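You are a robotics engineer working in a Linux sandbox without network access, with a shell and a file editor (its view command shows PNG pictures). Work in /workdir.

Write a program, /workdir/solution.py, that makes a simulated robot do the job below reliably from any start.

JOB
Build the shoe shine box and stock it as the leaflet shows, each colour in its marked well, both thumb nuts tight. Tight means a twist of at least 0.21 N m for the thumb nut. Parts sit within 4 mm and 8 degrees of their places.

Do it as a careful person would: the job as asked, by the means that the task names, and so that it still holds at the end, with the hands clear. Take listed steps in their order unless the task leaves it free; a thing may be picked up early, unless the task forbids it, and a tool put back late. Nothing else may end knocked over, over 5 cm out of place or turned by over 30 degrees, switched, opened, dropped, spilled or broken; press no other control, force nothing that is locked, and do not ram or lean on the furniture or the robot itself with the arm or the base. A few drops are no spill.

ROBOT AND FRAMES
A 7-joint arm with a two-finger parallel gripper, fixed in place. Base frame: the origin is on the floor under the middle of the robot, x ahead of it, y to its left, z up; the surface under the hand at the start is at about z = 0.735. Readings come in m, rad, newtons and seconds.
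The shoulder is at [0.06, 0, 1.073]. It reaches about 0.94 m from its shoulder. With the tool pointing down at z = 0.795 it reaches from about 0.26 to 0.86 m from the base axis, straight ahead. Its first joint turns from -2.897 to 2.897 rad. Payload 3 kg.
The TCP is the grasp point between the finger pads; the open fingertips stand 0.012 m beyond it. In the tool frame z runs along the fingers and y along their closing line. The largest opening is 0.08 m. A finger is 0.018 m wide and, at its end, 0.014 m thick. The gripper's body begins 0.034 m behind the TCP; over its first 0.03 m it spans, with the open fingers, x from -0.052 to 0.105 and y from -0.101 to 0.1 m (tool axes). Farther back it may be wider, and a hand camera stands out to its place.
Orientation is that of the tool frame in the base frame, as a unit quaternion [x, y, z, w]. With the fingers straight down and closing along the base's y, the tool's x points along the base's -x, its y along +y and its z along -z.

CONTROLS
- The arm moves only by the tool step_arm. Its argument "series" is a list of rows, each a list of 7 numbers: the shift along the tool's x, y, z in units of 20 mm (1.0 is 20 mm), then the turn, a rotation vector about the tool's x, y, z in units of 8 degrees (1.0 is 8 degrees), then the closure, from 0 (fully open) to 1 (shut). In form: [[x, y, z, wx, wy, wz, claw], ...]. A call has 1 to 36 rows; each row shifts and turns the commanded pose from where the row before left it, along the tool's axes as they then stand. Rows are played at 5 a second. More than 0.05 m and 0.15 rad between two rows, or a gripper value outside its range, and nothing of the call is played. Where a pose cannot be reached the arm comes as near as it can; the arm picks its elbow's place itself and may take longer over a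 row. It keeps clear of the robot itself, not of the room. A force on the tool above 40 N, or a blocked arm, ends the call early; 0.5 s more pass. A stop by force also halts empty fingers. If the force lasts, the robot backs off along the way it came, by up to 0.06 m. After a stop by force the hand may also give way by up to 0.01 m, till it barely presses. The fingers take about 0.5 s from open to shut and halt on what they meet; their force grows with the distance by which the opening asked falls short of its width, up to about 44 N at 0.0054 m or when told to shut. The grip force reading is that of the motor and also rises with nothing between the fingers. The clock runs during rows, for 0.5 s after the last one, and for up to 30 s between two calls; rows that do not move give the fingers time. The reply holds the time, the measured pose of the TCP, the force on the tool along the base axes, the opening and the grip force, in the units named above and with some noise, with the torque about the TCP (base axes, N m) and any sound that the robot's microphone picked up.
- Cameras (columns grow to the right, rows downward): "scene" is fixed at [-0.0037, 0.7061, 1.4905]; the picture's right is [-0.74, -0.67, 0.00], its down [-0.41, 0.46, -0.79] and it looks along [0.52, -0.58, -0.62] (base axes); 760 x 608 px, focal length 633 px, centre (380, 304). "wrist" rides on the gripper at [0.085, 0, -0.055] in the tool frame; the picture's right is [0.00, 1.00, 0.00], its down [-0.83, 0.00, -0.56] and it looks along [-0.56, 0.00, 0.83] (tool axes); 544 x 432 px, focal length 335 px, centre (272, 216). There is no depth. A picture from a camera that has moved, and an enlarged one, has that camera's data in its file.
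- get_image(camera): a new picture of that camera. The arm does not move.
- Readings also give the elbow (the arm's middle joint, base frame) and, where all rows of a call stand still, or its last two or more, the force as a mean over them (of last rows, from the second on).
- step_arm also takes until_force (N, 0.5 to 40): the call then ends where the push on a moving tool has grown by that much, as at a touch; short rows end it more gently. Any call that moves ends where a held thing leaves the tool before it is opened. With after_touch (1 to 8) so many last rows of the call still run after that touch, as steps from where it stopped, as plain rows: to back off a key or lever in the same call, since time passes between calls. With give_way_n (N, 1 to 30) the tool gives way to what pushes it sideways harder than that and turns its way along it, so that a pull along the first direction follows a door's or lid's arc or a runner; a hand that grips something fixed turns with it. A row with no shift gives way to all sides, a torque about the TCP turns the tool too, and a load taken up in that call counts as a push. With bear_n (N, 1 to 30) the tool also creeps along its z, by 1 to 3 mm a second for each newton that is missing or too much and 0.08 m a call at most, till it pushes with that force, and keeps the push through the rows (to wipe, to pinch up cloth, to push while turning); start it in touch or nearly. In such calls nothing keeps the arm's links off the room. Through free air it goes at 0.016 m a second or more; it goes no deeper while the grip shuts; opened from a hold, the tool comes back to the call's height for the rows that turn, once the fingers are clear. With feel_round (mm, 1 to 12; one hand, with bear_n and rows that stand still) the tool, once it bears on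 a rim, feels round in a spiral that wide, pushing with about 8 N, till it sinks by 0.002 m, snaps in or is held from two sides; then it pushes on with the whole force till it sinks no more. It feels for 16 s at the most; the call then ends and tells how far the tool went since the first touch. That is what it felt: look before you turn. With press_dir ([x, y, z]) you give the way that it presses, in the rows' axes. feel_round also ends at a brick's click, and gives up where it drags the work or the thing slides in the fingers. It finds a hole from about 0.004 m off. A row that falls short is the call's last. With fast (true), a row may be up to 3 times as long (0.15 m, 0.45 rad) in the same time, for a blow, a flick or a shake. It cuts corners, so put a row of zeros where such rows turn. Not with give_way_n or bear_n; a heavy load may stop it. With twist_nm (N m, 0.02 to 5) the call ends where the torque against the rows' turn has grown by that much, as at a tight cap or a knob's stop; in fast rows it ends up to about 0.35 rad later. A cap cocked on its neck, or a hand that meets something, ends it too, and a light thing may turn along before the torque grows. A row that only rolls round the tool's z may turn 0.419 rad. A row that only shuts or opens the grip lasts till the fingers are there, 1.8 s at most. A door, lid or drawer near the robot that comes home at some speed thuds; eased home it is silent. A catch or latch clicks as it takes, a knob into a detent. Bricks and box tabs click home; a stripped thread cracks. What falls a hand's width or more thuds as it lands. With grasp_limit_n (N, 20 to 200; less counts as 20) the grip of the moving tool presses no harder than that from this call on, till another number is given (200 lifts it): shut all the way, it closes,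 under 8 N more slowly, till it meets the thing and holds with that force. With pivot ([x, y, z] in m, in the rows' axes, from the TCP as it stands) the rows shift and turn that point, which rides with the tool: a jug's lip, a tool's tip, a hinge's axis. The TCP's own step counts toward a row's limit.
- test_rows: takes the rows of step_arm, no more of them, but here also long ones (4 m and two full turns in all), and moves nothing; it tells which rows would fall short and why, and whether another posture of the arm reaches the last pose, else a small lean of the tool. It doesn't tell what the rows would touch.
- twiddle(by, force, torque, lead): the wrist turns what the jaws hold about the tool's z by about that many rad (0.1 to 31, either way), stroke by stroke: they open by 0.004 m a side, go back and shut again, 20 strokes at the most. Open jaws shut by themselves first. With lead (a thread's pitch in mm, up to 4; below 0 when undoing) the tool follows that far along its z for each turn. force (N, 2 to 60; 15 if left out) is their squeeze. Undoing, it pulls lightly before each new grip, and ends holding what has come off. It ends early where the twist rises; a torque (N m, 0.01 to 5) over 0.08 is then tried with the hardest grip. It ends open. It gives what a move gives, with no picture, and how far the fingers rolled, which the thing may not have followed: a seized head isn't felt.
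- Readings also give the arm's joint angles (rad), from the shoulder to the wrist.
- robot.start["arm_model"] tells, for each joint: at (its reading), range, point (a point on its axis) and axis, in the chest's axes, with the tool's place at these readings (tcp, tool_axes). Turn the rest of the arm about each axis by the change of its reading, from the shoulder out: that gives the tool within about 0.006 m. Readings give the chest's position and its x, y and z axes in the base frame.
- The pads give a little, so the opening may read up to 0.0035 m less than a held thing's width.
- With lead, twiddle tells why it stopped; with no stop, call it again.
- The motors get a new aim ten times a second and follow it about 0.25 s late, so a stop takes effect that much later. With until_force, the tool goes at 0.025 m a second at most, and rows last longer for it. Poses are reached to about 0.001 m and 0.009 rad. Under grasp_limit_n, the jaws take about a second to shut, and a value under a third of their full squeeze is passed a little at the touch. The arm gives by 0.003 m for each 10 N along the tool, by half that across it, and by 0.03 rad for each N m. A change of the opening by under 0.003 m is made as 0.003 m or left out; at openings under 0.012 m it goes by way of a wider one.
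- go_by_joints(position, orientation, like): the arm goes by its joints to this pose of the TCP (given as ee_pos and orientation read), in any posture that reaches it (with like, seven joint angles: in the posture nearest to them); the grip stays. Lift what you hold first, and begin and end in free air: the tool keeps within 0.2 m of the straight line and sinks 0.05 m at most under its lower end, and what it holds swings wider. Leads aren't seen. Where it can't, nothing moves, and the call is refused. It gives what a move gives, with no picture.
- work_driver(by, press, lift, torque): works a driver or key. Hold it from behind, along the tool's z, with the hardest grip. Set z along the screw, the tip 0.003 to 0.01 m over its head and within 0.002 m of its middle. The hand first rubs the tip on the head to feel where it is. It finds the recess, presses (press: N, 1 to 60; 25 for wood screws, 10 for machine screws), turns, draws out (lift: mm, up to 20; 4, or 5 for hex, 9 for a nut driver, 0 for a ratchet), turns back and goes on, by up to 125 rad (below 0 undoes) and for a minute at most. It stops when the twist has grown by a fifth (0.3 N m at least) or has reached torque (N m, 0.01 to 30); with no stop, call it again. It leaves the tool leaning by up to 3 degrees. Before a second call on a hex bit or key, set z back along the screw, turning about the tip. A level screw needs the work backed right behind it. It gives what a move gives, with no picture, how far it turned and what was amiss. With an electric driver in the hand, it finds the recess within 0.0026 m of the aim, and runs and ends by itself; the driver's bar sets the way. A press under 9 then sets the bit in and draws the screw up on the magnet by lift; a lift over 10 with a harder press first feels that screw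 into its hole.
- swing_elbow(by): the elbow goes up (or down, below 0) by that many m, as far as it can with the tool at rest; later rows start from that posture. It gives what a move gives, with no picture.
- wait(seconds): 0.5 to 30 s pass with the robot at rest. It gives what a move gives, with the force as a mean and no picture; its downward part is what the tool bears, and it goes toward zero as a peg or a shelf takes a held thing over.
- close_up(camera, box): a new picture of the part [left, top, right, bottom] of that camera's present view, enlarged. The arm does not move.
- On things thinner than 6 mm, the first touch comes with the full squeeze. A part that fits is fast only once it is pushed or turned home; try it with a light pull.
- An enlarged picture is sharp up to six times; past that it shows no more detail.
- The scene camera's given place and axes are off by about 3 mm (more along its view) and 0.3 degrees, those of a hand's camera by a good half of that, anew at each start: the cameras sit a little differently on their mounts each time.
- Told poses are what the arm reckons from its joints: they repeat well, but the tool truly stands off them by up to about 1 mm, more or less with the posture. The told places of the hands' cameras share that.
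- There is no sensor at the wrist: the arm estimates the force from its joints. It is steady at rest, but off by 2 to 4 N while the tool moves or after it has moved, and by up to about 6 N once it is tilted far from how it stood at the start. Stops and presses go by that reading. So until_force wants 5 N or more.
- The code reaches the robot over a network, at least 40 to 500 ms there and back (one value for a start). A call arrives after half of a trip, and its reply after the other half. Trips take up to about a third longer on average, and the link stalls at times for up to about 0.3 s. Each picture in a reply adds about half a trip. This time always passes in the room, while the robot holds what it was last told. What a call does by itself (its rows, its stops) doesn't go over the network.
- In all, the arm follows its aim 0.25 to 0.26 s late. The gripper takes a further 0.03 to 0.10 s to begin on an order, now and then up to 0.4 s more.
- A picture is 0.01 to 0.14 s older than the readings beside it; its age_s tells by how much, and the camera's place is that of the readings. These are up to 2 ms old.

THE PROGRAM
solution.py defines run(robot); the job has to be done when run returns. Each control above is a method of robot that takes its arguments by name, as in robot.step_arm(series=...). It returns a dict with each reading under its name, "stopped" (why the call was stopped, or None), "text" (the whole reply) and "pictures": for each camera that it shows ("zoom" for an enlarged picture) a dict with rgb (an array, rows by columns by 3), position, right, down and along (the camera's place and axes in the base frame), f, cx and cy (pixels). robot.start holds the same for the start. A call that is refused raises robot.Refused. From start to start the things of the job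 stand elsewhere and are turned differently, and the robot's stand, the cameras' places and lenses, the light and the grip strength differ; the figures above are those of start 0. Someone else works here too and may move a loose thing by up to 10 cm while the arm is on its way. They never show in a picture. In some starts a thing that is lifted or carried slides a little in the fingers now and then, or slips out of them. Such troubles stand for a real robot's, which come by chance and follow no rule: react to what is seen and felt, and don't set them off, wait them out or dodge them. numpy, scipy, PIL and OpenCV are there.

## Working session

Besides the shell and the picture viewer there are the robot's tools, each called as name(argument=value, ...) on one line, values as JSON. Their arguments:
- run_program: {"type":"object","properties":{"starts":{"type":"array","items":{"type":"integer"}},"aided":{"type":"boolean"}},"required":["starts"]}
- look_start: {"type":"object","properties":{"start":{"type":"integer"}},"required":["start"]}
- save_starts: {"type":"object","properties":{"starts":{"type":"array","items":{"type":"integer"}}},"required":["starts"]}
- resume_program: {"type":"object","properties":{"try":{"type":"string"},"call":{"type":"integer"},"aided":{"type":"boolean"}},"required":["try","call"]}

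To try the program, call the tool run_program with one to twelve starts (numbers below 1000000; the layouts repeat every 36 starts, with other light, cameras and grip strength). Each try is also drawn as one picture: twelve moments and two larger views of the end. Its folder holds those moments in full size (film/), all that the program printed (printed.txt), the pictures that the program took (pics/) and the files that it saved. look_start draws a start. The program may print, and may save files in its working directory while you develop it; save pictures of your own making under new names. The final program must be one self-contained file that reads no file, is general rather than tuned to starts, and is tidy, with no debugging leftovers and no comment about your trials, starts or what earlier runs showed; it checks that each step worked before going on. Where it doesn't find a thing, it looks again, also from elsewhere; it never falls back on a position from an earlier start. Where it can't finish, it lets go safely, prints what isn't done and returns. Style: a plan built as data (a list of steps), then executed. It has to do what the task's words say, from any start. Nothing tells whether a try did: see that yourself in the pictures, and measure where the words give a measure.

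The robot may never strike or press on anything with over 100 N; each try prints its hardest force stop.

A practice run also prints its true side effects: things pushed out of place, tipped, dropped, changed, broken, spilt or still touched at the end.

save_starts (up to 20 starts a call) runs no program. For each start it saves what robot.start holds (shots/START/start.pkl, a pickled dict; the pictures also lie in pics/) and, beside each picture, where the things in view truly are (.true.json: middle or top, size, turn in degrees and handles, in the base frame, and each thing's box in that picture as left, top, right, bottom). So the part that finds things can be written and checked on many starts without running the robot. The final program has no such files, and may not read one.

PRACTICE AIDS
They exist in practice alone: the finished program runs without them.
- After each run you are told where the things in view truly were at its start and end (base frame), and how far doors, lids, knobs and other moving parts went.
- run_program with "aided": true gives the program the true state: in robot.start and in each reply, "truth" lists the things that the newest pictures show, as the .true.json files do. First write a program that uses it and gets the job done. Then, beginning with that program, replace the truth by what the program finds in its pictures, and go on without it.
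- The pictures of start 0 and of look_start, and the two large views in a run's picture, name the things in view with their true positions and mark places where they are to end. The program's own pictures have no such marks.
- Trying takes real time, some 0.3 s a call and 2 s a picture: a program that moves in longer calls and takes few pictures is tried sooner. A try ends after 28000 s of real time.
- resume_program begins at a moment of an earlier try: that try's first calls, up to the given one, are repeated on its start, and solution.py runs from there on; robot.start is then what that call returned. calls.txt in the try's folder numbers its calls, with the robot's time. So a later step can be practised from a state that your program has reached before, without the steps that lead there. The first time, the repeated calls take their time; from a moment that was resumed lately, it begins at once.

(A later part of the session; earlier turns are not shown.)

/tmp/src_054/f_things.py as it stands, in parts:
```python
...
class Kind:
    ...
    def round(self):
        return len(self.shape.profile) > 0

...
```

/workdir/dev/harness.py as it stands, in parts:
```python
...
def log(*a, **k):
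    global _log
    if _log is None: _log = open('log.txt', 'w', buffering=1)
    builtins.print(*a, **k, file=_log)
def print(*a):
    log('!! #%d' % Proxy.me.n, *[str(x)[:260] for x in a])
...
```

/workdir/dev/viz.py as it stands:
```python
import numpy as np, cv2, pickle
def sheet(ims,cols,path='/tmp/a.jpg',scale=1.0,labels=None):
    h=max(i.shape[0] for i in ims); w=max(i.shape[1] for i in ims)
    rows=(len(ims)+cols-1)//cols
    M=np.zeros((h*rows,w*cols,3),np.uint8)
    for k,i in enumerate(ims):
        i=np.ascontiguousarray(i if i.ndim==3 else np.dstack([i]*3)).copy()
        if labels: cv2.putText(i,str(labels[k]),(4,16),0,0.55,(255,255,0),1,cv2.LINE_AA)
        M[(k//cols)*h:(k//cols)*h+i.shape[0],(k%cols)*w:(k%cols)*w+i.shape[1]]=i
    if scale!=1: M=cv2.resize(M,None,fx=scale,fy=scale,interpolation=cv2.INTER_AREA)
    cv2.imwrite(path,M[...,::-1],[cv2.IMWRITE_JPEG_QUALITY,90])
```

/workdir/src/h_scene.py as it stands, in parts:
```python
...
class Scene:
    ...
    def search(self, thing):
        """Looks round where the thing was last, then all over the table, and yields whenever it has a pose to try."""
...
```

run_program(starts=[156,157,158,159,160,161,162,163,164,165], aided=true)

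```text
start 156: the program ran to its end; ended at 2147 s after 1412 calls; force stops 0; side effects: none; picture: runs/062_start156/film.png
truly, at the start (base frame, m): shine box base middle [0.405, 0.427, 0.818], turned -46.0 degrees; green end panel middle [0.044, 0.682, 0.805], turned 43.0 degrees; red side panel middle [0.21, 0.621, 0.769], turned 43.0 degrees; green end panel middle [0.159, 0.791, 0.805], turned 43.0 degrees; red side panel middle [0.241, 0.589, 0.769], turned 43.0 degrees; yellow divider middle [0.183, 0.65, 0.769], turned 43.0 degrees; foot rest middle [0.142, 0.694, 0.762], turned 43.0 degrees; black polish tin middle [0.649, 0.051, 0.753], turned 104.0 degrees; black dauber middle [0.52, 0.029, 0.779], turned 175.0 degrees; brown polish tin middle [0.461, 0.157, 0.753], turned -2.0 degrees; brown dauber middle [0.64, 0.126, 0.787], turned 10.0 degrees; cream polish tin middle [0.804, 0.205, 0.753], turned 61.0 degrees; cream dauber middle [0.757, 0.147, 0.787], turned -113.0 degrees; blue bottle middle [0.539, 0.331, 0.764], turned 55.0 degrees; white bottle middle [0.634, 0.343, 0.789], turned 76.0 degrees; thumb nut middle [0.686, 0.26, 0.751], turned -36.0 degrees
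truly, at the end (base frame, m): shine box base middle [0.405, 0.427, 0.818], turned -46.0 degrees; green end panel middle [0.127, 0.678, 0.775], turned 50.0 degrees; red side panel middle [0.353, 0.377, 0.775], turned -46.0 degrees; green end panel middle [0.372, 0.931, 0.741], turned -71.0 degrees; red side panel middle [0.456, 0.477, 0.775], turned 134.0 degrees; yellow divider middle [0.405, 0.427, 0.775], turned 44.0 degrees; foot rest middle [0.142, 0.694, 0.762], turned 43.0 degrees; black polish tin middle [0.405, 0.375, 0.773], turned 178.0 degrees; black dauber middle [0.348, 0.425, 0.793], turned -114.0 degrees; brown polish tin middle [0.456, 0.425, 0.773], turned 12.0 degrees; brown dauber middle [0.378, 0.455, 0.793], turned 129.0 degrees; cream polish tin middle [0.465, 0.364, 0.773], turned 120.0 degrees; cream dauber middle [0.409, 0.484, 0.793], turned -125.0 degrees; blue bottle middle [0.319, 0.467, 0.795], turned 50.0 degrees; white bottle middle [0.368, 0.514, 0.795], turned -166.0 degrees; thumb nut middle [0.686, 0.26, 0.751], turned -36.0 degrees
left [13, 14, 15, 16, 17, 18, 19, 20, 21, 22] calls 1412 cpu 319

start 157: the program ran to its end; ended at 1355 s after 731 calls; force stops 0; side effects: none; picture: runs/062_start157/film.png
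truly, at the start (base frame, m): shine box base middle [0.527, 0.388, 0.818], turned -46.0 degrees; green end panel middle [0.118, 0.605, 0.805], turned 47.0 degrees; red side panel middle [0.287, 0.554, 0.769], turned 47.0 degrees; green end panel middle [0.226, 0.72, 0.805], turned 47.0 degrees; red side panel middle [0.36, 0.491, 0.742], turned -133.0 degrees; yellow divider middle [0.258, 0.581, 0.769], turned 47.0 degrees; foot rest middle [0.214, 0.622, 0.762], turned 47.0 degrees; black polish tin middle [0.839, 0.062, 0.751], turned -34.0 degrees; black dauber middle [0.882, 0.175, 0.787], turned -161.0 degrees; brown polish tin middle [0.527, 0.092, 0.751], turned 11.0 degrees; brown dauber middle [0.817, 0.335, 0.746], turned 134.0 degrees; cream polish tin middle [0.631, 0.028, 0.753], turned 32.0 degrees; cream dauber middle [0.601, 0.184, 0.787], turned -154.0 degrees; blue bottle middle [0.657, 0.207, 0.789], turned -62.0 degrees; white bottle middle [0.817, 0.202, 0.789], turned -126.0 degrees; thumb nut middle [0.626, 0.108, 0.751], turned 42.0 degrees
truly, at the end (base frame, m): shine box base middle [0.527, 0.388, 0.818], turned -46.0 degrees; green end panel middle [0.118, 0.605, 0.805], turned 47.0 degrees; red side panel middle [0.287, 0.554, 0.769], turned 47.0 degrees; green end panel middle [0.226, 0.72, 0.805], turned 47.0 degrees; red side panel middle [0.36, 0.491, 0.742], turned -133.0 degrees; yellow divider middle [0.258, 0.581, 0.769], turned 47.0 degrees; foot rest middle [0.214, 0.622, 0.762], turned 47.0 degrees; black polish tin middle [0.527, 0.336, 0.773], turned -1.0 degrees; black dauber middle [0.953, 0.287, 0.746], turned 154.0 degrees; brown polish tin middle [0.578, 0.386, 0.773], turned 88.0 degrees; brown dauber middle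 [0.501, 0.415, 0.793], turned 169.0 degrees; cream polish tin middle [0.588, 0.325, 0.773], turned 122.0 degrees; cream dauber middle [0.531, 0.444, 0.793], turned 154.0 degrees; blue bottle middle [0.441, 0.429, 0.795], turned 179.0 degrees; white bottle middle [0.491, 0.475, 0.795], turned 143.0 degrees; thumb nut middle [0.745, -0.034, 0.744], turned 65.0 degrees
left [8, 9, 10, 11, 12, 13, 14, 15, 16, 17, 18, 19, 20, 21, 22] calls 731 cpu 270

start 158: the program ran to its end; ended at 1779 s after 1031 calls; force stops 0; side effects: none; picture: runs/062_start158/film.png
truly, at the start (base frame, m): shine box base middle [0.485, 0.307, 0.818], turned -46.0 degrees; green end panel middle [0.128, 0.555, 0.805], turned 41.0 degrees; red side panel middle [0.292, 0.489, 0.769], turned 41.0 degrees; green end panel middle [0.247, 0.66, 0.805], turned 41.0 degrees; red side panel middle [0.322, 0.455, 0.769], turned 41.0 degrees; yellow divider middle [0.266, 0.519, 0.769], turned 41.0 degrees; foot rest middle [0.226, 0.564, 0.762], turned 41.0 degrees; black polish tin middle [0.763, -0.078, 0.752], turned 113.0 degrees; black dauber middle [0.782, 0.037, 0.787], turned -73.0 degrees; brown polish tin middle [0.761, 0.197, 0.753], turned -69.0 degrees; brown dauber middle [0.899, 0.086, 0.787], turned -19.0 degrees; cream polish tin middle [0.643, -0.014, 0.753], turned -45.0 degrees; cream dauber middle [0.687, -0.142, 0.779], turned -8.0 degrees; blue bottle middle [0.62, 0.201, 0.762], turned -16.0 degrees; white bottle middle [0.783, 0.127, 0.789], turned 179.0 degrees; thumb nut middle [0.581, 0.098, 0.751], turned -2.0 degrees
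truly, at the end (base frame, m): shine box base middle [0.485, 0.307, 0.818], turned -46.0 degrees; green end panel middle [0.128, 0.555, 0.805], turned 41.0 degrees; red side panel middle [0.433, 0.257, 0.775], turned -46.0 degrees; green end panel middle [0.247, 0.66, 0.805], turned 41.0 degrees; red side panel middle [0.538, 0.356, 0.775], turned 134.0 degrees; yellow divider middle [0.375, 0.461, 0.752], turned 41.0 degrees; foot rest middle [0.226, 0.564, 0.762], turned 41.0 degrees; black polish tin middle [0.484, 0.255, 0.773], turned 173.0 degrees; black dauber middle [0.428, 0.305, 0.793], turned 1.0 degrees; brown polish tin middle [0.537, 0.304, 0.773], turned -117.0 degrees; brown dauber middle [0.458, 0.335, 0.793], turned 144.0 degrees; cream polish tin middle [0.545, 0.243, 0.773], turned 64.0 degrees; cream dauber middle [0.489, 0.364, 0.793], turned -48.0 degrees; blue bottle middle [0.399, 0.348, 0.795], turned -38.0 degrees; white bottle middle [0.45, 0.394, 0.795], turned 178.0 degrees; thumb nut middle [0.581, 0.098, 0.751], turned -2.0 degrees
left [12, 13, 14, 15, 16, 17, 18, 19, 20, 21, 22] calls 1031 cpu 858

start 159: the program ran to its end; ended at 1756 s after 916 calls; force stops 0; side effects: none; picture: runs/062_start159/film.png
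truly, at the start (base frame, m): shine box base middle [0.403, 0.346, 0.818], turned -45.0 degrees; green end panel middle [0.038, 0.572, 0.805], turned 48.0 degrees; red side panel middle [0.208, 0.524, 0.769], turned 48.0 degrees; green end panel middle [0.145, 0.689, 0.805], turned 48.0 degrees; red side panel middle [0.3, 0.489, 0.761], turned 45.0 degrees; yellow divider middle [0.179, 0.551, 0.769], turned 48.0 degrees; foot rest middle [0.135, 0.591, 0.762], turned 48.0 degrees; black polish tin middle [0.601, -0.086, 0.753], turned -132.0 degrees; black dauber middle [0.657, 0.099, 0.787], turned -145.0 degrees; brown polish tin middle [0.531, 0.166, 0.753], turned -6.0 degrees; brown dauber middle [0.596, 0.133, 0.787], turned -44.0 degrees; cream polish tin middle [0.594, 0.001, 0.753], turned 56.0 degrees; cream dauber middle [0.784, 0.173, 0.787], turned -127.0 degrees; blue bottle middle [0.707, 0.158, 0.789], turned -142.0 degrees; white bottle middle [0.603, 0.298, 0.75], turned 40.0 degrees; thumb nut middle [0.477, 0.112, 0.751], turned 179.0 degrees
truly, at the end (base frame, m): shine box base middle [0.403, 0.346, 0.818], turned -45.0 degrees; red side panel middle [0.454, 0.397, 0.775], turned 135.0 degrees; green end panel middle [0.145, 0.689, 0.805], turned 48.0 degrees; red side panel middle [0.352, 0.295, 0.775], turned -45.0 degrees; yellow divider middle [0.497, 0.429, 0.739], turned 142.0 degrees; foot rest middle [0.135, 0.591, 0.762], turned 48.0 degrees; black polish tin middle [0.406, 0.294, 0.773], turned -87.0 degrees; black dauber middle [0.346, 0.343, 0.793], turned -71.0 degrees; brown polish tin middle [0.457, 0.345, 0.773], turned 56.0 degrees; brown dauber middle [0.377, 0.373, 0.793], turned 73.0 degrees; cream polish tin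 middle [0.466, 0.284, 0.773], turned 145.0 degrees; cream dauber middle [0.406, 0.402, 0.793], turned -158.0 degrees; blue bottle middle [0.317, 0.384, 0.795], turned 158.0 degrees; white bottle middle [0.365, 0.433, 0.795], turned 69.0 degrees; thumb nut middle [0.477, 0.112, 0.751], turned 179.0 degrees; thumb nut middle [0.685, 0.008, 0.751], turned 111.0 degrees
left [12, 13, 14, 15, 16, 17, 18, 19, 20, 21, 22] calls 916 cpu 808

start 160: the program ran to its end; ended at 1594 s after 967 calls; force stops 0; side effects: none; picture: runs/062_start160/film.png
truly, at the start (base frame, m): shine box base middle [0.413, 0.423, 0.818], turned -56.0 degrees; green end panel middle [0.07, 0.699, 0.805], turned 46.0 degrees; red side panel middle [0.239, 0.645, 0.769], turned 46.0 degrees; green end panel middle [0.181, 0.812, 0.805], turned 46.0 degrees; red side panel middle [0.271, 0.614, 0.769], turned 46.0 degrees; yellow divider middle [0.21, 0.673, 0.769], turned 46.0 degrees; foot rest middle [0.167, 0.715, 0.762], turned 46.0 degrees; black polish tin middle [0.813, 0.177, 0.751], turned 118.0 degrees; black dauber middle [0.66, 0.174, 0.787], turned -5.0 degrees; brown polish tin middle [0.523, 0.209, 0.753], turned -34.0 degrees; brown dauber middle [0.608, 0.013, 0.779], turned -48.0 degrees; cream polish tin middle [0.688, 0.412, 0.752], turned 158.0 degrees; cream dauber middle [0.602, 0.147, 0.787], turned 117.0 degrees; blue bottle middle [0.732, 0.307, 0.789], turned -140.0 degrees; white bottle middle [0.776, 0.227, 0.789], turned -155.0 degrees; thumb nut middle [0.666, 0.318, 0.751], turned -61.0 degrees
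truly, at the end (base frame, m): shine box base middle [0.413, 0.423, 0.818], turned -56.0 degrees; green end panel middle [0.07, 0.699, 0.805], turned 46.0 degrees; red side panel middle [0.239, 0.645, 0.769], turned 46.0 degrees; green end panel middle [0.181, 0.812, 0.805], turned 46.0 degrees; red side panel middle [0.271, 0.614, 0.769], turned 46.0 degrees; yellow divider middle [0.21, 0.673, 0.769], turned 46.0 degrees; foot rest middle [0.167, 0.715, 0.762], turned 46.0 degrees; black polish tin middle [0.813, 0.177, 0.751], turned 118.0 degrees; black dauber middle [0.66, 0.174, 0.787], turned -5.0 degrees; brown polish tin middle [0.523, 0.209, 0.753], turned -34.0 degrees; brown dauber middle [0.608, 0.013, 0.779], turned -48.0 degrees; cream polish tin middle [0.601, 0.368, 0.757], turned 158.0 degrees; cream dauber middle [0.602, 0.147, 0.787], turned 117.0 degrees; blue bottle middle [0.732, 0.307, 0.789], turned -140.0 degrees; white bottle middle [0.776, 0.227, 0.789], turned -155.0 degrees; thumb nut middle [0.666, 0.318, 0.751], turned -61.0 degrees
left [1, 2, 3, 4, 5, 6, 7, 8, 9, 10, 11, 12, 13, 14, 15, 16, 17, 18, 19, 20, 21, 22] calls 967 cpu 245

start 161: the program ran to its end; ended at 1594 s after 706 calls; force stops 0; side effects: none; picture: runs/062_start161/film.png
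truly, at the start (base frame, m): shine box base middle [0.47, 0.252, 0.818], turned -50.0 degrees; green end panel middle [0.089, 0.485, 0.805], turned 50.0 degrees; red side panel middle [0.26, 0.443, 0.769], turned 50.0 degrees; green end panel middle [0.191, 0.605, 0.805], turned 50.0 degrees; red side panel middle [0.295, 0.414, 0.769], turned 50.0 degrees; yellow divider middle [0.23, 0.469, 0.769], turned 50.0 degrees; foot rest middle [0.184, 0.507, 0.762], turned 50.0 degrees; black polish tin middle [0.487, -0.01, 0.75], turned 16.0 degrees; black dauber middle [0.681, 0.036, 0.787], turned 39.0 degrees; brown polish tin middle [0.755, -0.096, 0.753], turned 58.0 degrees; brown dauber middle [0.553, 0.026, 0.787], turned -122.0 degrees; cream polish tin middle [0.772, 0.096, 0.753], turned 145.0 degrees; cream dauber middle [0.851, 0.028, 0.787], turned -174.0 degrees; blue bottle middle [0.623, 0.076, 0.789], turned -168.0 degrees; white bottle middle [0.631, -0.047, 0.789], turned -20.0 degrees; thumb nut middle [0.819, -0.025, 0.751], turned 80.0 degrees
truly, at the end (base frame, m): shine box base middle [0.47, 0.252, 0.818], turned -50.0 degrees; green end panel middle [0.089, 0.485, 0.805], turned 50.0 degrees; red side panel middle [0.26, 0.443, 0.769], turned 50.0 degrees; green end panel middle [0.191, 0.605, 0.805], turned 50.0 degrees; red side panel middle [0.295, 0.414, 0.769], turned 50.0 degrees; yellow divider middle [0.23, 0.469, 0.769], turned 50.0 degrees; foot rest middle [0.184, 0.507, 0.762], turned 50.0 degrees; black polish tin middle [0.586, 0.033, 0.753], turned 8.0 degrees; black dauber middle [0.681, 0.036, 0.787], turned 39.0 degrees; brown polish tin middle [0.521, 0.246, 0.773], turned 128.0 degrees; brown dauber middle [0.617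, -0.066, 0.787], turned -122.0 degrees; cream polish tin middle [0.526, 0.185, 0.773], turned 156.0 degrees; cream dauber middle [0.851, 0.028, 0.787], turned -174.0 degrees; blue bottle middle [0.767, 0.137, 0.789], turned 177.0 degrees; white bottle middle [0.687, -0.035, 0.758], turned -132.0 degrees; thumb nut middle [0.819, -0.025, 0.751], turned 80.0 degrees
left [3, 4, 5, 6, 7, 8, 9, 10, 11, 12, 13, 14, 15, 16, 17, 18, 19, 20, 21, 22] calls 706 cpu 722

start 162: the program ran to its end; ended at 1778 s after 782 calls; force stops 0; side effects: none; picture: runs/062_start162/film.png
truly, at the start (base frame, m): shine box base middle [0.482, 0.482, 0.818], turned -38.0 degrees; green end panel middle [0.111, 0.731, 0.805], turned 51.0 degrees; red side panel middle [0.284, 0.694, 0.769], turned 51.0 degrees; green end panel middle [0.21, 0.854, 0.805], turned 51.0 degrees; red side panel middle [0.319, 0.665, 0.769], turned 51.0 degrees; yellow divider middle [0.253, 0.719, 0.769], turned 51.0 degrees; foot rest middle [0.206, 0.756, 0.762], turned 51.0 degrees; black polish tin middle [0.665, 0.106, 0.753], turned -45.0 degrees; black dauber middle [0.656, 0.035, 0.779], turned 42.0 degrees; brown polish tin middle [0.731, 0.322, 0.753], turned 64.0 degrees; brown dauber middle [0.777, 0.35, 0.787], turned -133.0 degrees; cream polish tin middle [0.641, 0.184, 0.753], turned -151.0 degrees; cream dauber middle [0.77, 0.132, 0.779], turned 66.0 degrees; blue bottle middle [0.836, 0.188, 0.781], turned -64.0 degrees; white bottle middle [0.588, 0.216, 0.789], turned -154.0 degrees; thumb nut middle [0.694, 0.379, 0.751], turned -142.0 degrees
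truly, at the end (base frame, m): shine box base middle [0.482, 0.482, 0.818], turned -38.0 degrees; green end panel middle [0.663, 0.327, 0.763], turned 144.0 degrees; red side panel middle [0.438, 0.425, 0.775], turned -38.0 degrees; green end panel middle [0.597, 0.394, 0.811], turned 52.0 degrees; red side panel middle [0.526, 0.539, 0.775], turned 142.0 degrees; yellow divider middle [0.483, 0.482, 0.775], turned 52.0 degrees; foot rest middle [0.206, 0.756, 0.762], turned 51.0 degrees; black polish tin middle [0.49, 0.43, 0.773], turned -8.0 degrees; black dauber middle [0.427, 0.472, 0.793], turned 124.0 degrees; brown polish tin middle [0.534, 0.486, 0.773], turned 12.0 degrees; brown dauber middle [0.453, 0.506, 0.793], turned -44.0 degrees; cream polish tin middle [0.551, 0.428, 0.773], turned -54.0 degrees; cream dauber middle [0.478, 0.539, 0.793], turned 73.0 degrees; blue bottle middle [0.392, 0.51, 0.795], turned -27.0 degrees; white bottle middle [0.434, 0.564, 0.795], turned -147.0 degrees; thumb nut middle [0.695, 0.379, 0.751], turned -142.0 degrees
left [14, 15, 16, 17, 18, 19, 20, 21, 22] calls 782 cpu 1183

start 163: the program ran to its end; ended at 1530 s after 796 calls; force stops 0; side effects: none; picture: runs/062_start163/film.png
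truly, at the start (base frame, m): shine box base middle [0.507, 0.452, 0.818], turned -43.0 degrees; green end panel middle [0.122, 0.669, 0.805], turned 45.0 degrees; red side panel middle [0.29, 0.615, 0.769], turned 45.0 degrees; green end panel middle [0.233, 0.782, 0.805], turned 45.0 degrees; red side panel middle [0.322, 0.583, 0.769], turned 45.0 degrees; yellow divider middle [0.262, 0.643, 0.769], turned 45.0 degrees; foot rest middle [0.219, 0.685, 0.762], turned 45.0 degrees; black polish tin middle [0.768, 0.122, 0.753], turned 106.0 degrees; black dauber middle [0.647, 0.276, 0.787], turned -15.0 degrees; brown polish tin middle [0.605, 0.132, 0.753], turned -117.0 degrees; brown dauber middle [0.719, 0.199, 0.787], turned 137.0 degrees; cream polish tin middle [0.89, 0.206, 0.753], turned 11.0 degrees; cream dauber middle [0.774, 0.367, 0.787], turned 48.0 degrees; blue bottle middle [0.718, 0.445, 0.75], turned -139.0 degrees; white bottle middle [0.687, 0.139, 0.789], turned 30.0 degrees; thumb nut middle [0.628, 0.062, 0.744], turned 80.0 degrees
truly, at the end (base frame, m): shine box base middle [0.506, 0.452, 0.818], turned -43.0 degrees; green end panel middle [0.122, 0.669, 0.805], turned 45.0 degrees; red side panel middle [0.328, 0.572, 0.767], turned 33.0 degrees; green end panel middle [0.233, 0.782, 0.805], turned 45.0 degrees; red side panel middle [0.555, 0.505, 0.775], turned 137.0 degrees; yellow divider middle [0.262, 0.643, 0.769], turned 45.0 degrees; foot rest middle [0.219, 0.685, 0.762], turned 45.0 degrees; black polish tin middle [0.51, 0.4, 0.773], turned 19.0 degrees; black dauber middle [0.45, 0.446, 0.793], turned 61.0 degrees; brown polish tin middle [0.559, 0.454, 0.773], turned -68.0 degrees; brown dauber middle [0.478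, 0.478, 0.793], turned -103.0 degrees; cream polish tin middle [0.57, 0.392, 0.773], turned -93.0 degrees; cream dauber middle [0.507, 0.508, 0.793], turned 29.0 degrees; blue bottle middle [0.418, 0.487, 0.795], turned -177.0 degrees; white bottle middle [0.464, 0.537, 0.795], turned -123.0 degrees; thumb nut middle [0.628, 0.061, 0.744], turned 79.0 degrees
left [11, 12, 13, 14, 15, 16, 17, 18, 19, 20, 21, 22] calls 796 cpu 940

start 164: the program ran to its end; ended at 1948 s after 1130 calls; force stops 0; side effects: none; picture: runs/062_start164/film.png
truly, at the start (base frame, m): shine box base middle [0.467, 0.342, 0.818], turned -42.0 degrees; green end panel middle [0.101, 0.579, 0.805], turned 45.0 degrees; red side panel middle [0.269, 0.523, 0.769], turned 45.0 degrees; green end panel middle [0.213, 0.691, 0.805], turned 45.0 degrees; red side panel middle [0.314, 0.457, 0.761], turned -135.0 degrees; yellow divider middle [0.24, 0.552, 0.769], turned 45.0 degrees; foot rest middle [0.198, 0.594, 0.762], turned 45.0 degrees; black polish tin middle [0.653, -0.109, 0.75], turned 149.0 degrees; black dauber middle [0.711, 0.266, 0.787], turned 70.0 degrees; brown polish tin middle [0.743, 0.042, 0.753], turned -43.0 degrees; brown dauber middle [0.814, 0.107, 0.787], turned -114.0 degrees; cream polish tin middle [0.619, 0.007, 0.753], turned -45.0 degrees; cream dauber middle [0.709, 0.187, 0.787], turned -41.0 degrees; blue bottle middle [0.612, 0.173, 0.789], turned -137.0 degrees; white bottle middle [0.937, 0.157, 0.75], turned 135.0 degrees; thumb nut middle [0.549, 0.061, 0.751], turned -135.0 degrees
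truly, at the end (base frame, m): shine box base middle [0.467, 0.341, 0.818], turned -42.0 degrees; green end panel middle [0.359, 0.438, 0.811], turned 49.0 degrees; red side panel middle [0.418, 0.288, 0.775], turned -42.0 degrees; green end panel middle [0.575, 0.246, 0.811], turned 48.0 degrees; yellow divider middle [0.466, 0.342, 0.775], turned 48.0 degrees; foot rest middle [0.467, 0.341, 0.883], turned -42.0 degrees; black polish tin middle [0.472, 0.29, 0.773], turned -55.0 degrees; black dauber middle [0.41, 0.336, 0.793], turned 137.0 degrees; brown polish tin middle [0.518, 0.343, 0.773], turned -10.0 degrees; brown dauber middle [0.438, 0.368, 0.793], turned 16.0 degrees; cream polish tin middle [0.532, 0.283, 0.773], turned 48.0 degrees; blue bottle middle [0.378, 0.375, 0.795], turned -42.0 degrees; white bottle middle [0.423, 0.426, 0.795], turned -96.0 degrees; thumb nut middle [0.375, 0.422, 0.894], turned -80.0 degrees; thumb nut middle [0.558, 0.261, 0.894], turned -111.0 degrees
left [] calls 1130 cpu 209

start 165: the program ran to its end; ended at 1671 s after 925 calls; force stops 0; side effects: none; picture: runs/062_start165/film.png
truly, at the start (base frame, m): shine box base middle [0.498, 0.321, 0.818], turned -42.0 degrees; green end panel middle [0.145, 0.561, 0.805], turned 43.0 degrees; red side panel middle [0.311, 0.501, 0.769], turned 43.0 degrees; green end panel middle [0.26, 0.67, 0.805], turned 43.0 degrees; red side panel middle [0.342, 0.468, 0.769], turned 43.0 degrees; yellow divider middle [0.283, 0.53, 0.769], turned 43.0 degrees; foot rest middle [0.242, 0.574, 0.762], turned 43.0 degrees; black polish tin middle [0.805, 0.105, 0.753], turned 1.0 degrees; black dauber middle [0.784, 0.012, 0.787], turned -39.0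 degrees; brown polish tin middle [0.883, 0.059, 0.753], turned -172.0 degrees; brown dauber middle [0.536, 0.024, 0.787], turned -69.0 degrees; cream polish tin middle [0.812, -0.045, 0.753], turned 165.0 degrees; cream dauber middle [0.899, 0.173, 0.746], turned 141.0 degrees; blue bottle middle [0.6, 0.165, 0.76], turned 49.0 degrees; white bottle middle [0.67, 0.06, 0.789], turned -43.0 degrees; thumb nut middle [0.745, 0.232, 0.751], turned -61.0 degrees
truly, at the end (base frame, m): shine box base middle [0.498, 0.321, 0.818], turned -42.0 degrees; green end panel middle [0.356, 0.447, 0.751], turned 50.0 degrees; red side panel middle [0.546, 0.375, 0.775], turned 138.0 degrees; green end panel middle [0.606, 0.224, 0.811], turned 48.0 degrees; red side panel middle [0.45, 0.268, 0.775], turned 138.0 degrees; yellow divider middle [0.498, 0.321, 0.775], turned 48.0 degrees; foot rest middle [0.242, 0.574, 0.762], turned 43.0 degrees; black polish tin middle [0.503, 0.269, 0.773], turned 81.0 degrees; black dauber middle [0.442, 0.315, 0.793], turned 39.0 degrees; brown polish tin middle [0.55, 0.323, 0.773], turned 71.0 degrees; brown dauber middle [0.47, 0.348, 0.793], turned 69.0 degrees; cream polish tin middle [0.563, 0.263, 0.773], turned 91.0 degrees; cream dauber middle [0.498, 0.377, 0.793], turned -4.0 degrees; blue bottle middle [0.41, 0.355, 0.795], turned 49.0 degrees; white bottle middle [0.455, 0.405, 0.795], turned -33.0 degrees; thumb nut middle [0.745, 0.232, 0.751], turned -61.0 degrees
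left [14, 15, 16, 17, 18, 19, 20, 21, 22] calls 925 cpu 1479
```

```bash
cd /workdir; cat > /tmp/fl.py <<'EOF'
import sys,re,glob
for d in sorted(glob.glob('/workdir/runs/%s'%sys.argv[1])):
    print('==',d.split('/')[-1]); last=[]; n=0
    for l in open(d+'/log.txt'):
        if l.startswith('!!') and 'lost' not in l and 'make room' not in l and 'Not done' not in l:
            k=re.sub(r'#\d+ ','',l[3:]).strip(); k=re.sub(r'^[a-z ,]+: ','',k)[:70]
            if last and last[-1][1]==k: last[-1][2]+=1
            else: last.append([l.split()[1],k,1])
    print(' | '.join('%s %s%s'%(a,b,' x%d'%c if c>1 else '') for a,b,c in last))
EOF
python /tmp/fl.py '062_*'
```

```text
== 062_start156
#100 the brown tin has left the fingers | #123 the brown tin is not where it was | #239 the white bottle has left the fingers | #269 FORCED DROP of white bottle at [ 57.  90. 277.] | #270 the white bottle has left the fingers | #317 set down white bottle | #388 set down blue bottle | #595 FORCED DROP of red side panel at [-232.  -33.  292.] | #596 the red side panel has left the fingers | #754 FORCED DROP of green end panel at [-63. 108. 308.] | #755 the green end panel has left the fingers x2 | #854 push green end panel gap 80 n 3 move [-52.8 -69.1 0.3 | -0.02 -0.02 -9 | #973 the green end panel is nowhere to be seen x6
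== 062_start157
#103 the brown tin has left the fingers | #142 the brown tin is not where it was | #218 the black tin has left the fingers | #323 FORCED DROP of blue bottle at [-87. -34. 275.] | #324 the blue bottle has left the fingers | #371 set down blue bottle | #442 set down brown dauber | #532 the cream dauber has left the fingers | #611 FORCED DROP of black dauber at [331. 115. 265.] | #612 the black dauber has left the fingers | #643 there is no way to take the black dauber x7
== 062_start158
#71 FORCED DROP of cream tin at [280. -64. 211.] | #72 the cream tin has left the fingers | #150 FORCED DROP of brown tin at [157. 103. 214.] | #151 the brown tin has left the fingers | #336 push brown tin gap 0 n 11 move [75.1 27.5 -0.1 | 0.00 -0.00 0.00] | #403 set down brown tin | #459 the brown tin does not sit right | #594 set down blue bottle | #709 FORCED DROP of cream dauber at [ 95.  38. 259.] | #710 the cream dauber has left the fingers | #918 FORCED DROP of yellow divider at [-215.   37.  306.] | #919 the yellow divider has left the fingers | #950 there is no way to take the yellow divider x7
== 062_start159
#106 FORCED DROP of brown tin at [ 37.  37. 209.] | #107 the brown tin has left the fingers | #189 set down white bottle | #304 FORCED DROP of brown dauber at [207.  15. 323.] | #305 the brown dauber has left the fingers | #336 there is no way to take the brown dauber x2 | #362 push brown dauber gap 0 n 3 move [-14.0 7.8 0.0 | 0.00 -0.00 0.00] | #402 set down brown dauber | #437 the brown dauber has left the fingers | #478 set down brown dauber | #559 FORCED DROP of cream dauber at [  8.  78. 264.] | #560 the cream dauber has left the fingers | #728 set down red side panel | #800 FORCED DROP of yellow divider at [-89.  43. 304.] | #801 the yellow divider has left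 the fingers | #835 there is no way to take the yellow divider x7
== 062_start160
#73 FORCED DROP of cream tin at [149. 179. 224.] | #74 the cream tin has left the fingers | #229 the cream tin is nowhere to be seen x7
== 062_start161
#137 FORCED DROP of black tin at [ 194. -137.  219.] | #138 the black tin has left the fingers | #169 set aside blue bottle | #185 set down blue bottle | #204 set aside white bottle | #220 set down white bottle | #239 set aside brown dauber | #255 set down brown dauber | #284 set down black tin | #305 set aside white bottle | #321 set down white bottle | #327 the white bottle has left the fingers | #347 set aside white bottle | #363 set down white bottle | #382 set aside white bottle | #398 set down white bottle | #417 set aside white bottle | #433 set down white bottle | #435 the white bottle has left the fingers | #454 set aside white bottle | #470 set down white bottle | #489 set aside white bottle | #505 set down white bottle | #524 set aside white bottle | #540 set down white bottle | #569 set down black tin | #597 the black tin has left the fingers | #648 set down black tin | #685 there is no clear way for the arm x4 | #695 set down black tin
== 062_start162
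#102 FORCED DROP of brown tin at [165.  58. 290.] | #103 the brown tin has left the fingers | #173 the black tin is not where it was | #525 FORCED DROP of yellow divider at [-158.   68.  241.] | #526 the yellow divider has left the fingers | #618 FORCED DROP of green end panel at [147.  25. 387.] | #619 the green end panel has left the fingers | #688 there is no way to take the green end panel x8
== 062_start163
#176 FORCED DROP of white bottle at [100.  17. 355.] | #177 the white bottle has left the fingers | #208 set aside blue bottle | #217 push blue bottle gap 80 n 1 move [-45.5 200.8 -0.8 | -0.03 -0.23 -59.0 | #229 the blue bottle has left the fingers | #270 push white bottle gap 80 n 1 move [97.4 -10.8 -0.0 | 0.02 0.16 42.00] | #283 set down white bottle x2 | #385 set down blue bottle | #513 set down cream dauber | #683 FORCED DROP of red side panel at [-203.   -4.  238.] | #684 the red side panel has left the fingers | #715 there is no way to take the red side panel x7
== 062_start164
#162 set aside brown dauber | #178 set down brown dauber | #182 FORCED DROP of brown dauber at [422. -70. 267.] | #183 the brown dauber has left the fingers | #217 set aside brown dauber | #233 set down brown dauber | #264 set down white bottle | #350 FORCED DROP of blue bottle at [-88. -33. 276.] | #351 the blue bottle has left the fingers | #521 FORCED DROP of black dauber at [ 56.  42. 271.] | #522 the black dauber has left the fingers | #610 set down red side panel | #811 FORCED DROP of green end panel at [-145.   25.  304.] | #812 the green end panel has left the fingers | #935 FORCED DROP of yellow thumb nut at [ 228. -138.  208.] | #936 the yellow thumb nut has left the fingers | #1130 The box is built and stocked, and both nuts are tight.
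== 062_start165
#152 FORCED DROP of black tin at [143.  25. 220.] | #153 the black tin has left the fingers | #187 set aside blue bottle | #206 set down blue bottle | #222 push black tin gap 80 n 9 move [56.0 -31.0 0.2 | 0.00 -0.00 -0.00] | #416 set down cream dauber | #420 FORCED DROP of cream dauber at [396. 141. 304.] | #421 the cream dauber has left the fingers | #452 push cream dauber gap 80 n 1 move [-20.2 221.4 -0.5 | 0.07 -0.07 -30.0 | #465 set down cream dauber | #583 FORCED DROP of red side panel at [-124.   23.  239.] | #584 the red side panel has left the fingers | #606 set aside red side panel | #625 set down red side panel | #824 FORCED DROP of green end panel at [-201.   25.  303.] | #825 the green end panel has left the fingers | #844 there is no way to take the green end panel x7
```

```bash
cd /workdir; grep -h 'has left the fingers' runs/04[23]_*/log.txt runs/050_*/log.txt runs/055_*/log.txt runs/03[0-4]_*/log.txt | sed 's/.*: the [a-z]* //' | sort | uniq -c; ls -d runs/04[23]_* runs/050_* runs/055_* runs/03[0-4]_* | wc -l; cat dev/see.py; for s in 158 159 162 163 165 156 160; do echo $s $(ls runs/062_start$s/v*_r.jpg | tail -4 | xargs -n1 basename); done
```

```text
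      5 !! the black dauber has left the fingers
      6 !! the black foot rest has left the fingers
      7 !! the black tin has left the fingers
      4 !! the blue bottle has left the fingers
      2 !! the brown dauber has left the fingers
      4 !! the brown tin has left the fingers
      1 !! the cream dauber has left the fingers
      4 !! the cream tin has left the fingers
      8 !! the green end panel has left the fingers
      8 !! the red side panel has left the fingers
      4 !! the white bottle has left the fingers
      8 !! the yellow divider has left the fingers
     12 !! the yellow thumb nut has left the fingers
      8 bottle has left the fingers
     15 dauber has left the fingers
      1 divider has left the fingers
      8 end panel has left the fingers
      3 foot rest has left the fingers
      6 side panel has left the fingers
     10 thumb nut has left the fingers
     11 tin has left the fingers
85
import sys,glob; sys.path.insert(0,'/workdir/dev')
from viz import *
# see.py RUN n1 n2 ... [cols=3] [scale=1]
a=sys.argv[1:]; o=dict(x.split('=') for x in a if '=' in x); a=[x for x in a if '=' not in x]
ims=[];lb=[];run=None
for x in a:
    if '_' in x: run=glob.glob('/workdir/runs/'+x.replace('_','_start'))[0]; continue
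    f=sorted(glob.glob(f'{run}/v{int(x):04d}_*.jpg'))
    if f: ims.append(cv2.imread(f[-1])[...,::-1]); lb.append(x)
    else: print('no',x)
sheet(ims,int(o.get('cols',3)),scale=float(o.get('scale',1)),labels=lb)
158 v1012_r.jpg v1015_r.jpg v1025_r.jpg v1028_r.jpg
159 v0897_r.jpg v0900_r.jpg v0910_r.jpg v0913_r.jpg
162 v0763_r.jpg v0766_r.jpg v0776_r.jpg v0779_r.jpg
163 v0777_r.jpg v0780_r.jpg v0790_r.jpg v0793_r.jpg
165 v0906_r.jpg v0909_r.jpg v0919_r.jpg v0922_r.jpg
156 v0907_r.jpg v0910_r.jpg v1076_r.jpg v1079_r.jpg
160 v0793_r.jpg v0796_r.jpg v0820_r.jpg v0823_r.jpg
```

```bash
cd /workdir; python dev/see.py 062_158 1025 1028 062_159 910 913 062_162 776 779 062_163 790 793 062_165 919 922 062_160 820 823 cols=4 scale=0.85
```

```text
(no output)
```

View /tmp/a.jpg

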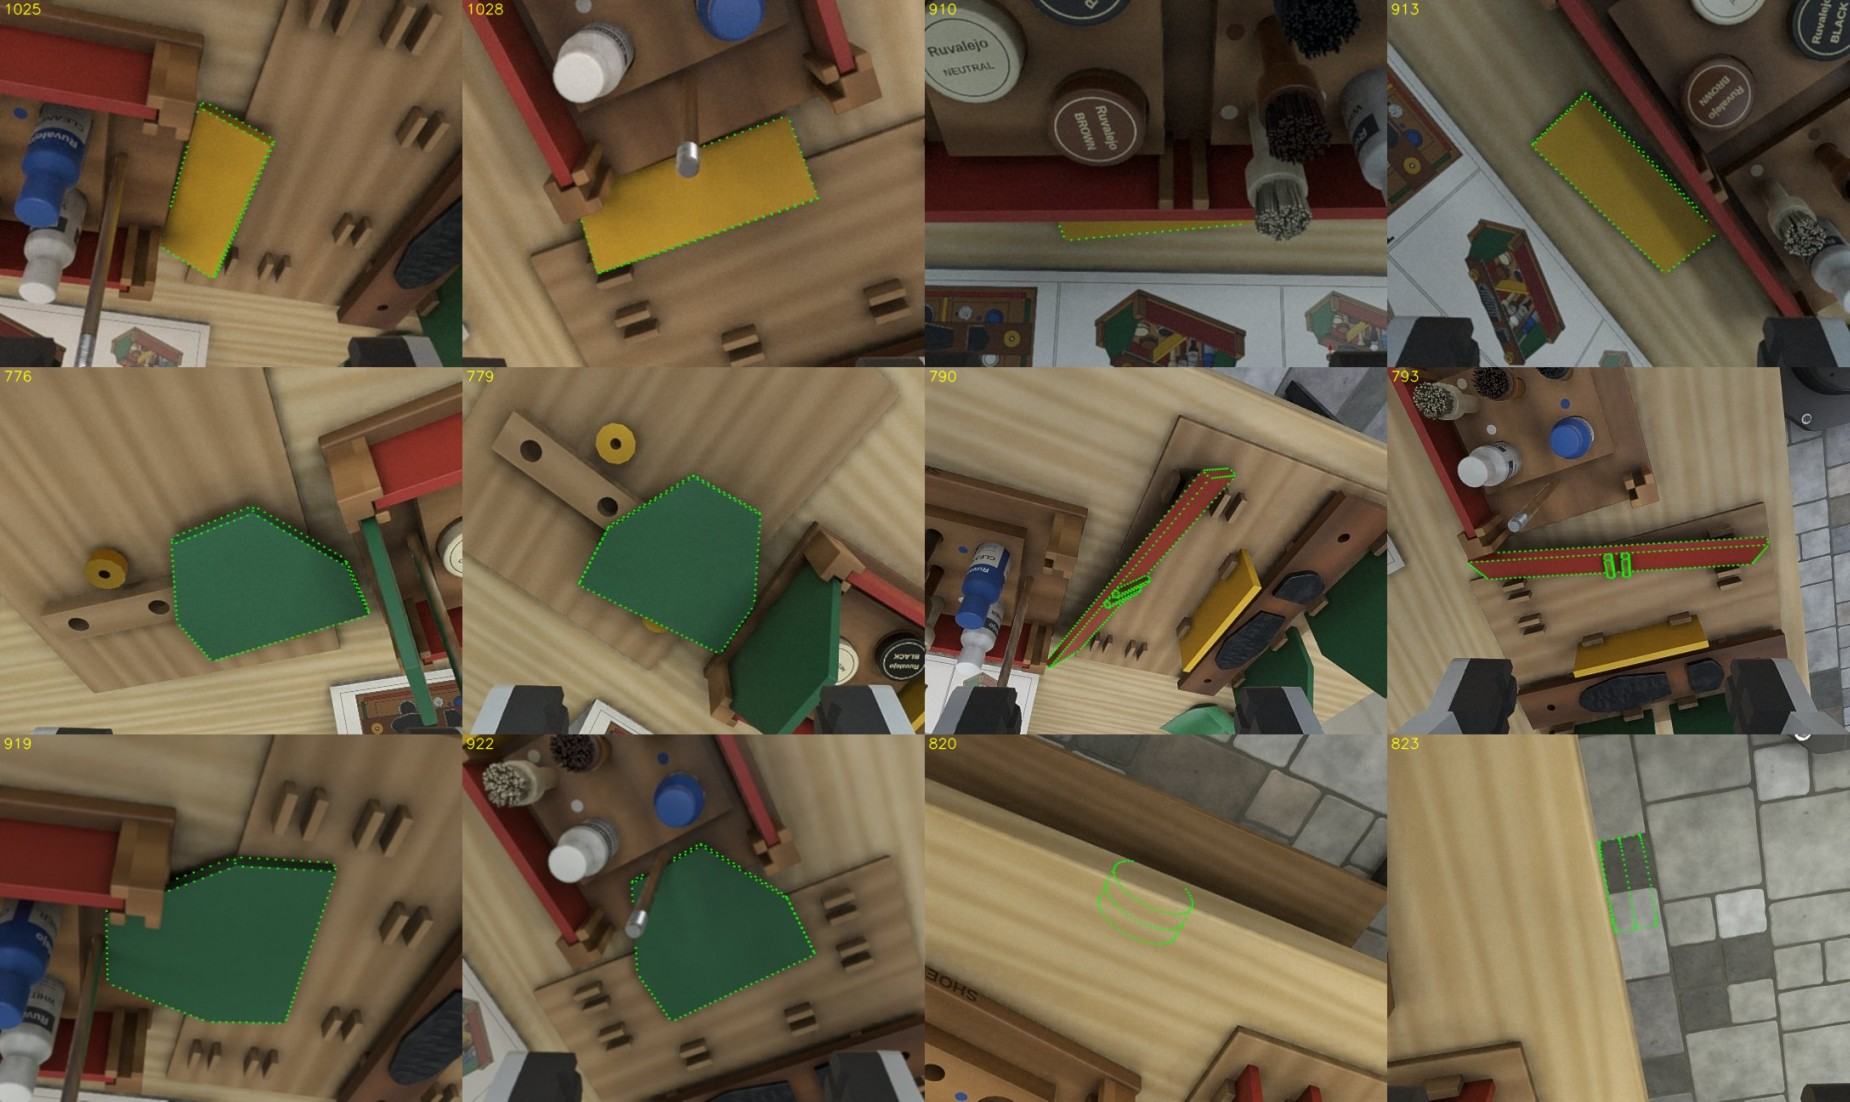

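```bash
cd /workdir; cat > /tmp/s4.py <<'EOF'
import re,glob,numpy as np
rows=[]
for d in sorted(glob.glob('/workdir/runs/04[23]_*')+glob.glob('/workdir/runs/05[05]_*')+glob.glob('/workdir/runs/062_*')):
    L=open(d+'/log.txt').read().split('\n'); lift=None; forced=False
    for i,l in enumerate(L):
        m=re.search(r'#(\d+) shut gap',l)
        if m: lift=int(m[1]); forced=False
        if 'FORCED' in l: forced=True
        m=re.search(r'#(\d+) .*: the (.*) has left the fingers',l)
        if m and not forced:
            near=[x for x in L[max(0,i-6):i+6] if x.startswith('   T') and 'moved' in x and m[2].split()[-1] in x]
            mm=near and re.search(r'moved (\[.*?\]) -> (\[.*?\]) tilt (\d+) -> (\d+)',near[-1])
            m0=near and re.search(r'moved (\[.*?\])',near[0])
            ctl=[re.search(r'#\d+ (\w+):',x)[1] for x in L[max(0,i-5):i] if 'left the tool' in x]
            rows.append((m[2].split(' ',1)[1],d[-12:].replace('start',''),int(m[1])-lift,ctl[-1][:2] if ctl else '-',mm and round(float(np.linalg.norm(np.subtract(eval(m0[1]),eval(mm[2]))[:2])),2),mm and mm[4]))
from itertools import groupby
for k,g in groupby(sorted(rows),key=lambda r:r[0]): print(k,' '.join('%s:+%s%s,%s,t%s'%r[1:] for r in g))
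EOF
python /tmp/s4.py
```

```text
bottle 042_114:+4st,0.18,t90 055_150:+5go,0.4,t90 062_156:+4st,0.0,t0 062_161:+4st,0.0,t0 062_161:+8st,[],t[] 062_163:+1-,0.02,t90
dauber 042_122:+5go,0.22,t85 042_123:+5go,0.14,t85 043_108:+4st,0.0,t0 043_111:+4st,0.0,t0 043_141:+4st,0.0,t0 043_143:+1st,[],t[] 043_143:+5go,0.09,t94 050_117:+4st,0.0,t0 055_150:+4st,0.0,t0 062_157:+1st,[],t[] 062_159:+6go,0.11,t85
divider 050_140:+1st,[],t[]
end panel 043_141:+4st,0.02,t0 050_117:+4st,0.06,t86 062_156:+4st,0.08,t90
foot rest 043_143:+12st,0.0,t0 050_130:+1st,[],t[] 050_131:+4st,0.0,t0
side panel 043_134:+4st,0.01,t0 050_117:+4st,0.01,t0 055_150:+5go,0.08,t56
thumb nut 042_119:+4st,0.01,t0 042_123:+1st,[],t[] 042_123:+4st,0.0,t0 043_135:+1st,[],t[] 043_141:+5go,0.09,t180 050_126:+4st,0.0,t0 050_130:+1st,[],t[] 050_131:+1st,[],t[] 050_131:+4st,0.05,t89
tin 043_110:+4st,0.0,t0 055_150:+4st,0.0,t0 055_150:+4st,0.0,t0 055_150:+5go,0.02,t0 055_151:+5go,0.22,t0 055_152:+4st,0.0,t0 062_156:+1st,[],t[] 062_157:+1st,[],t[] 062_157:+5go,0.11,t20 062_161:+1st,0.05,t95
```

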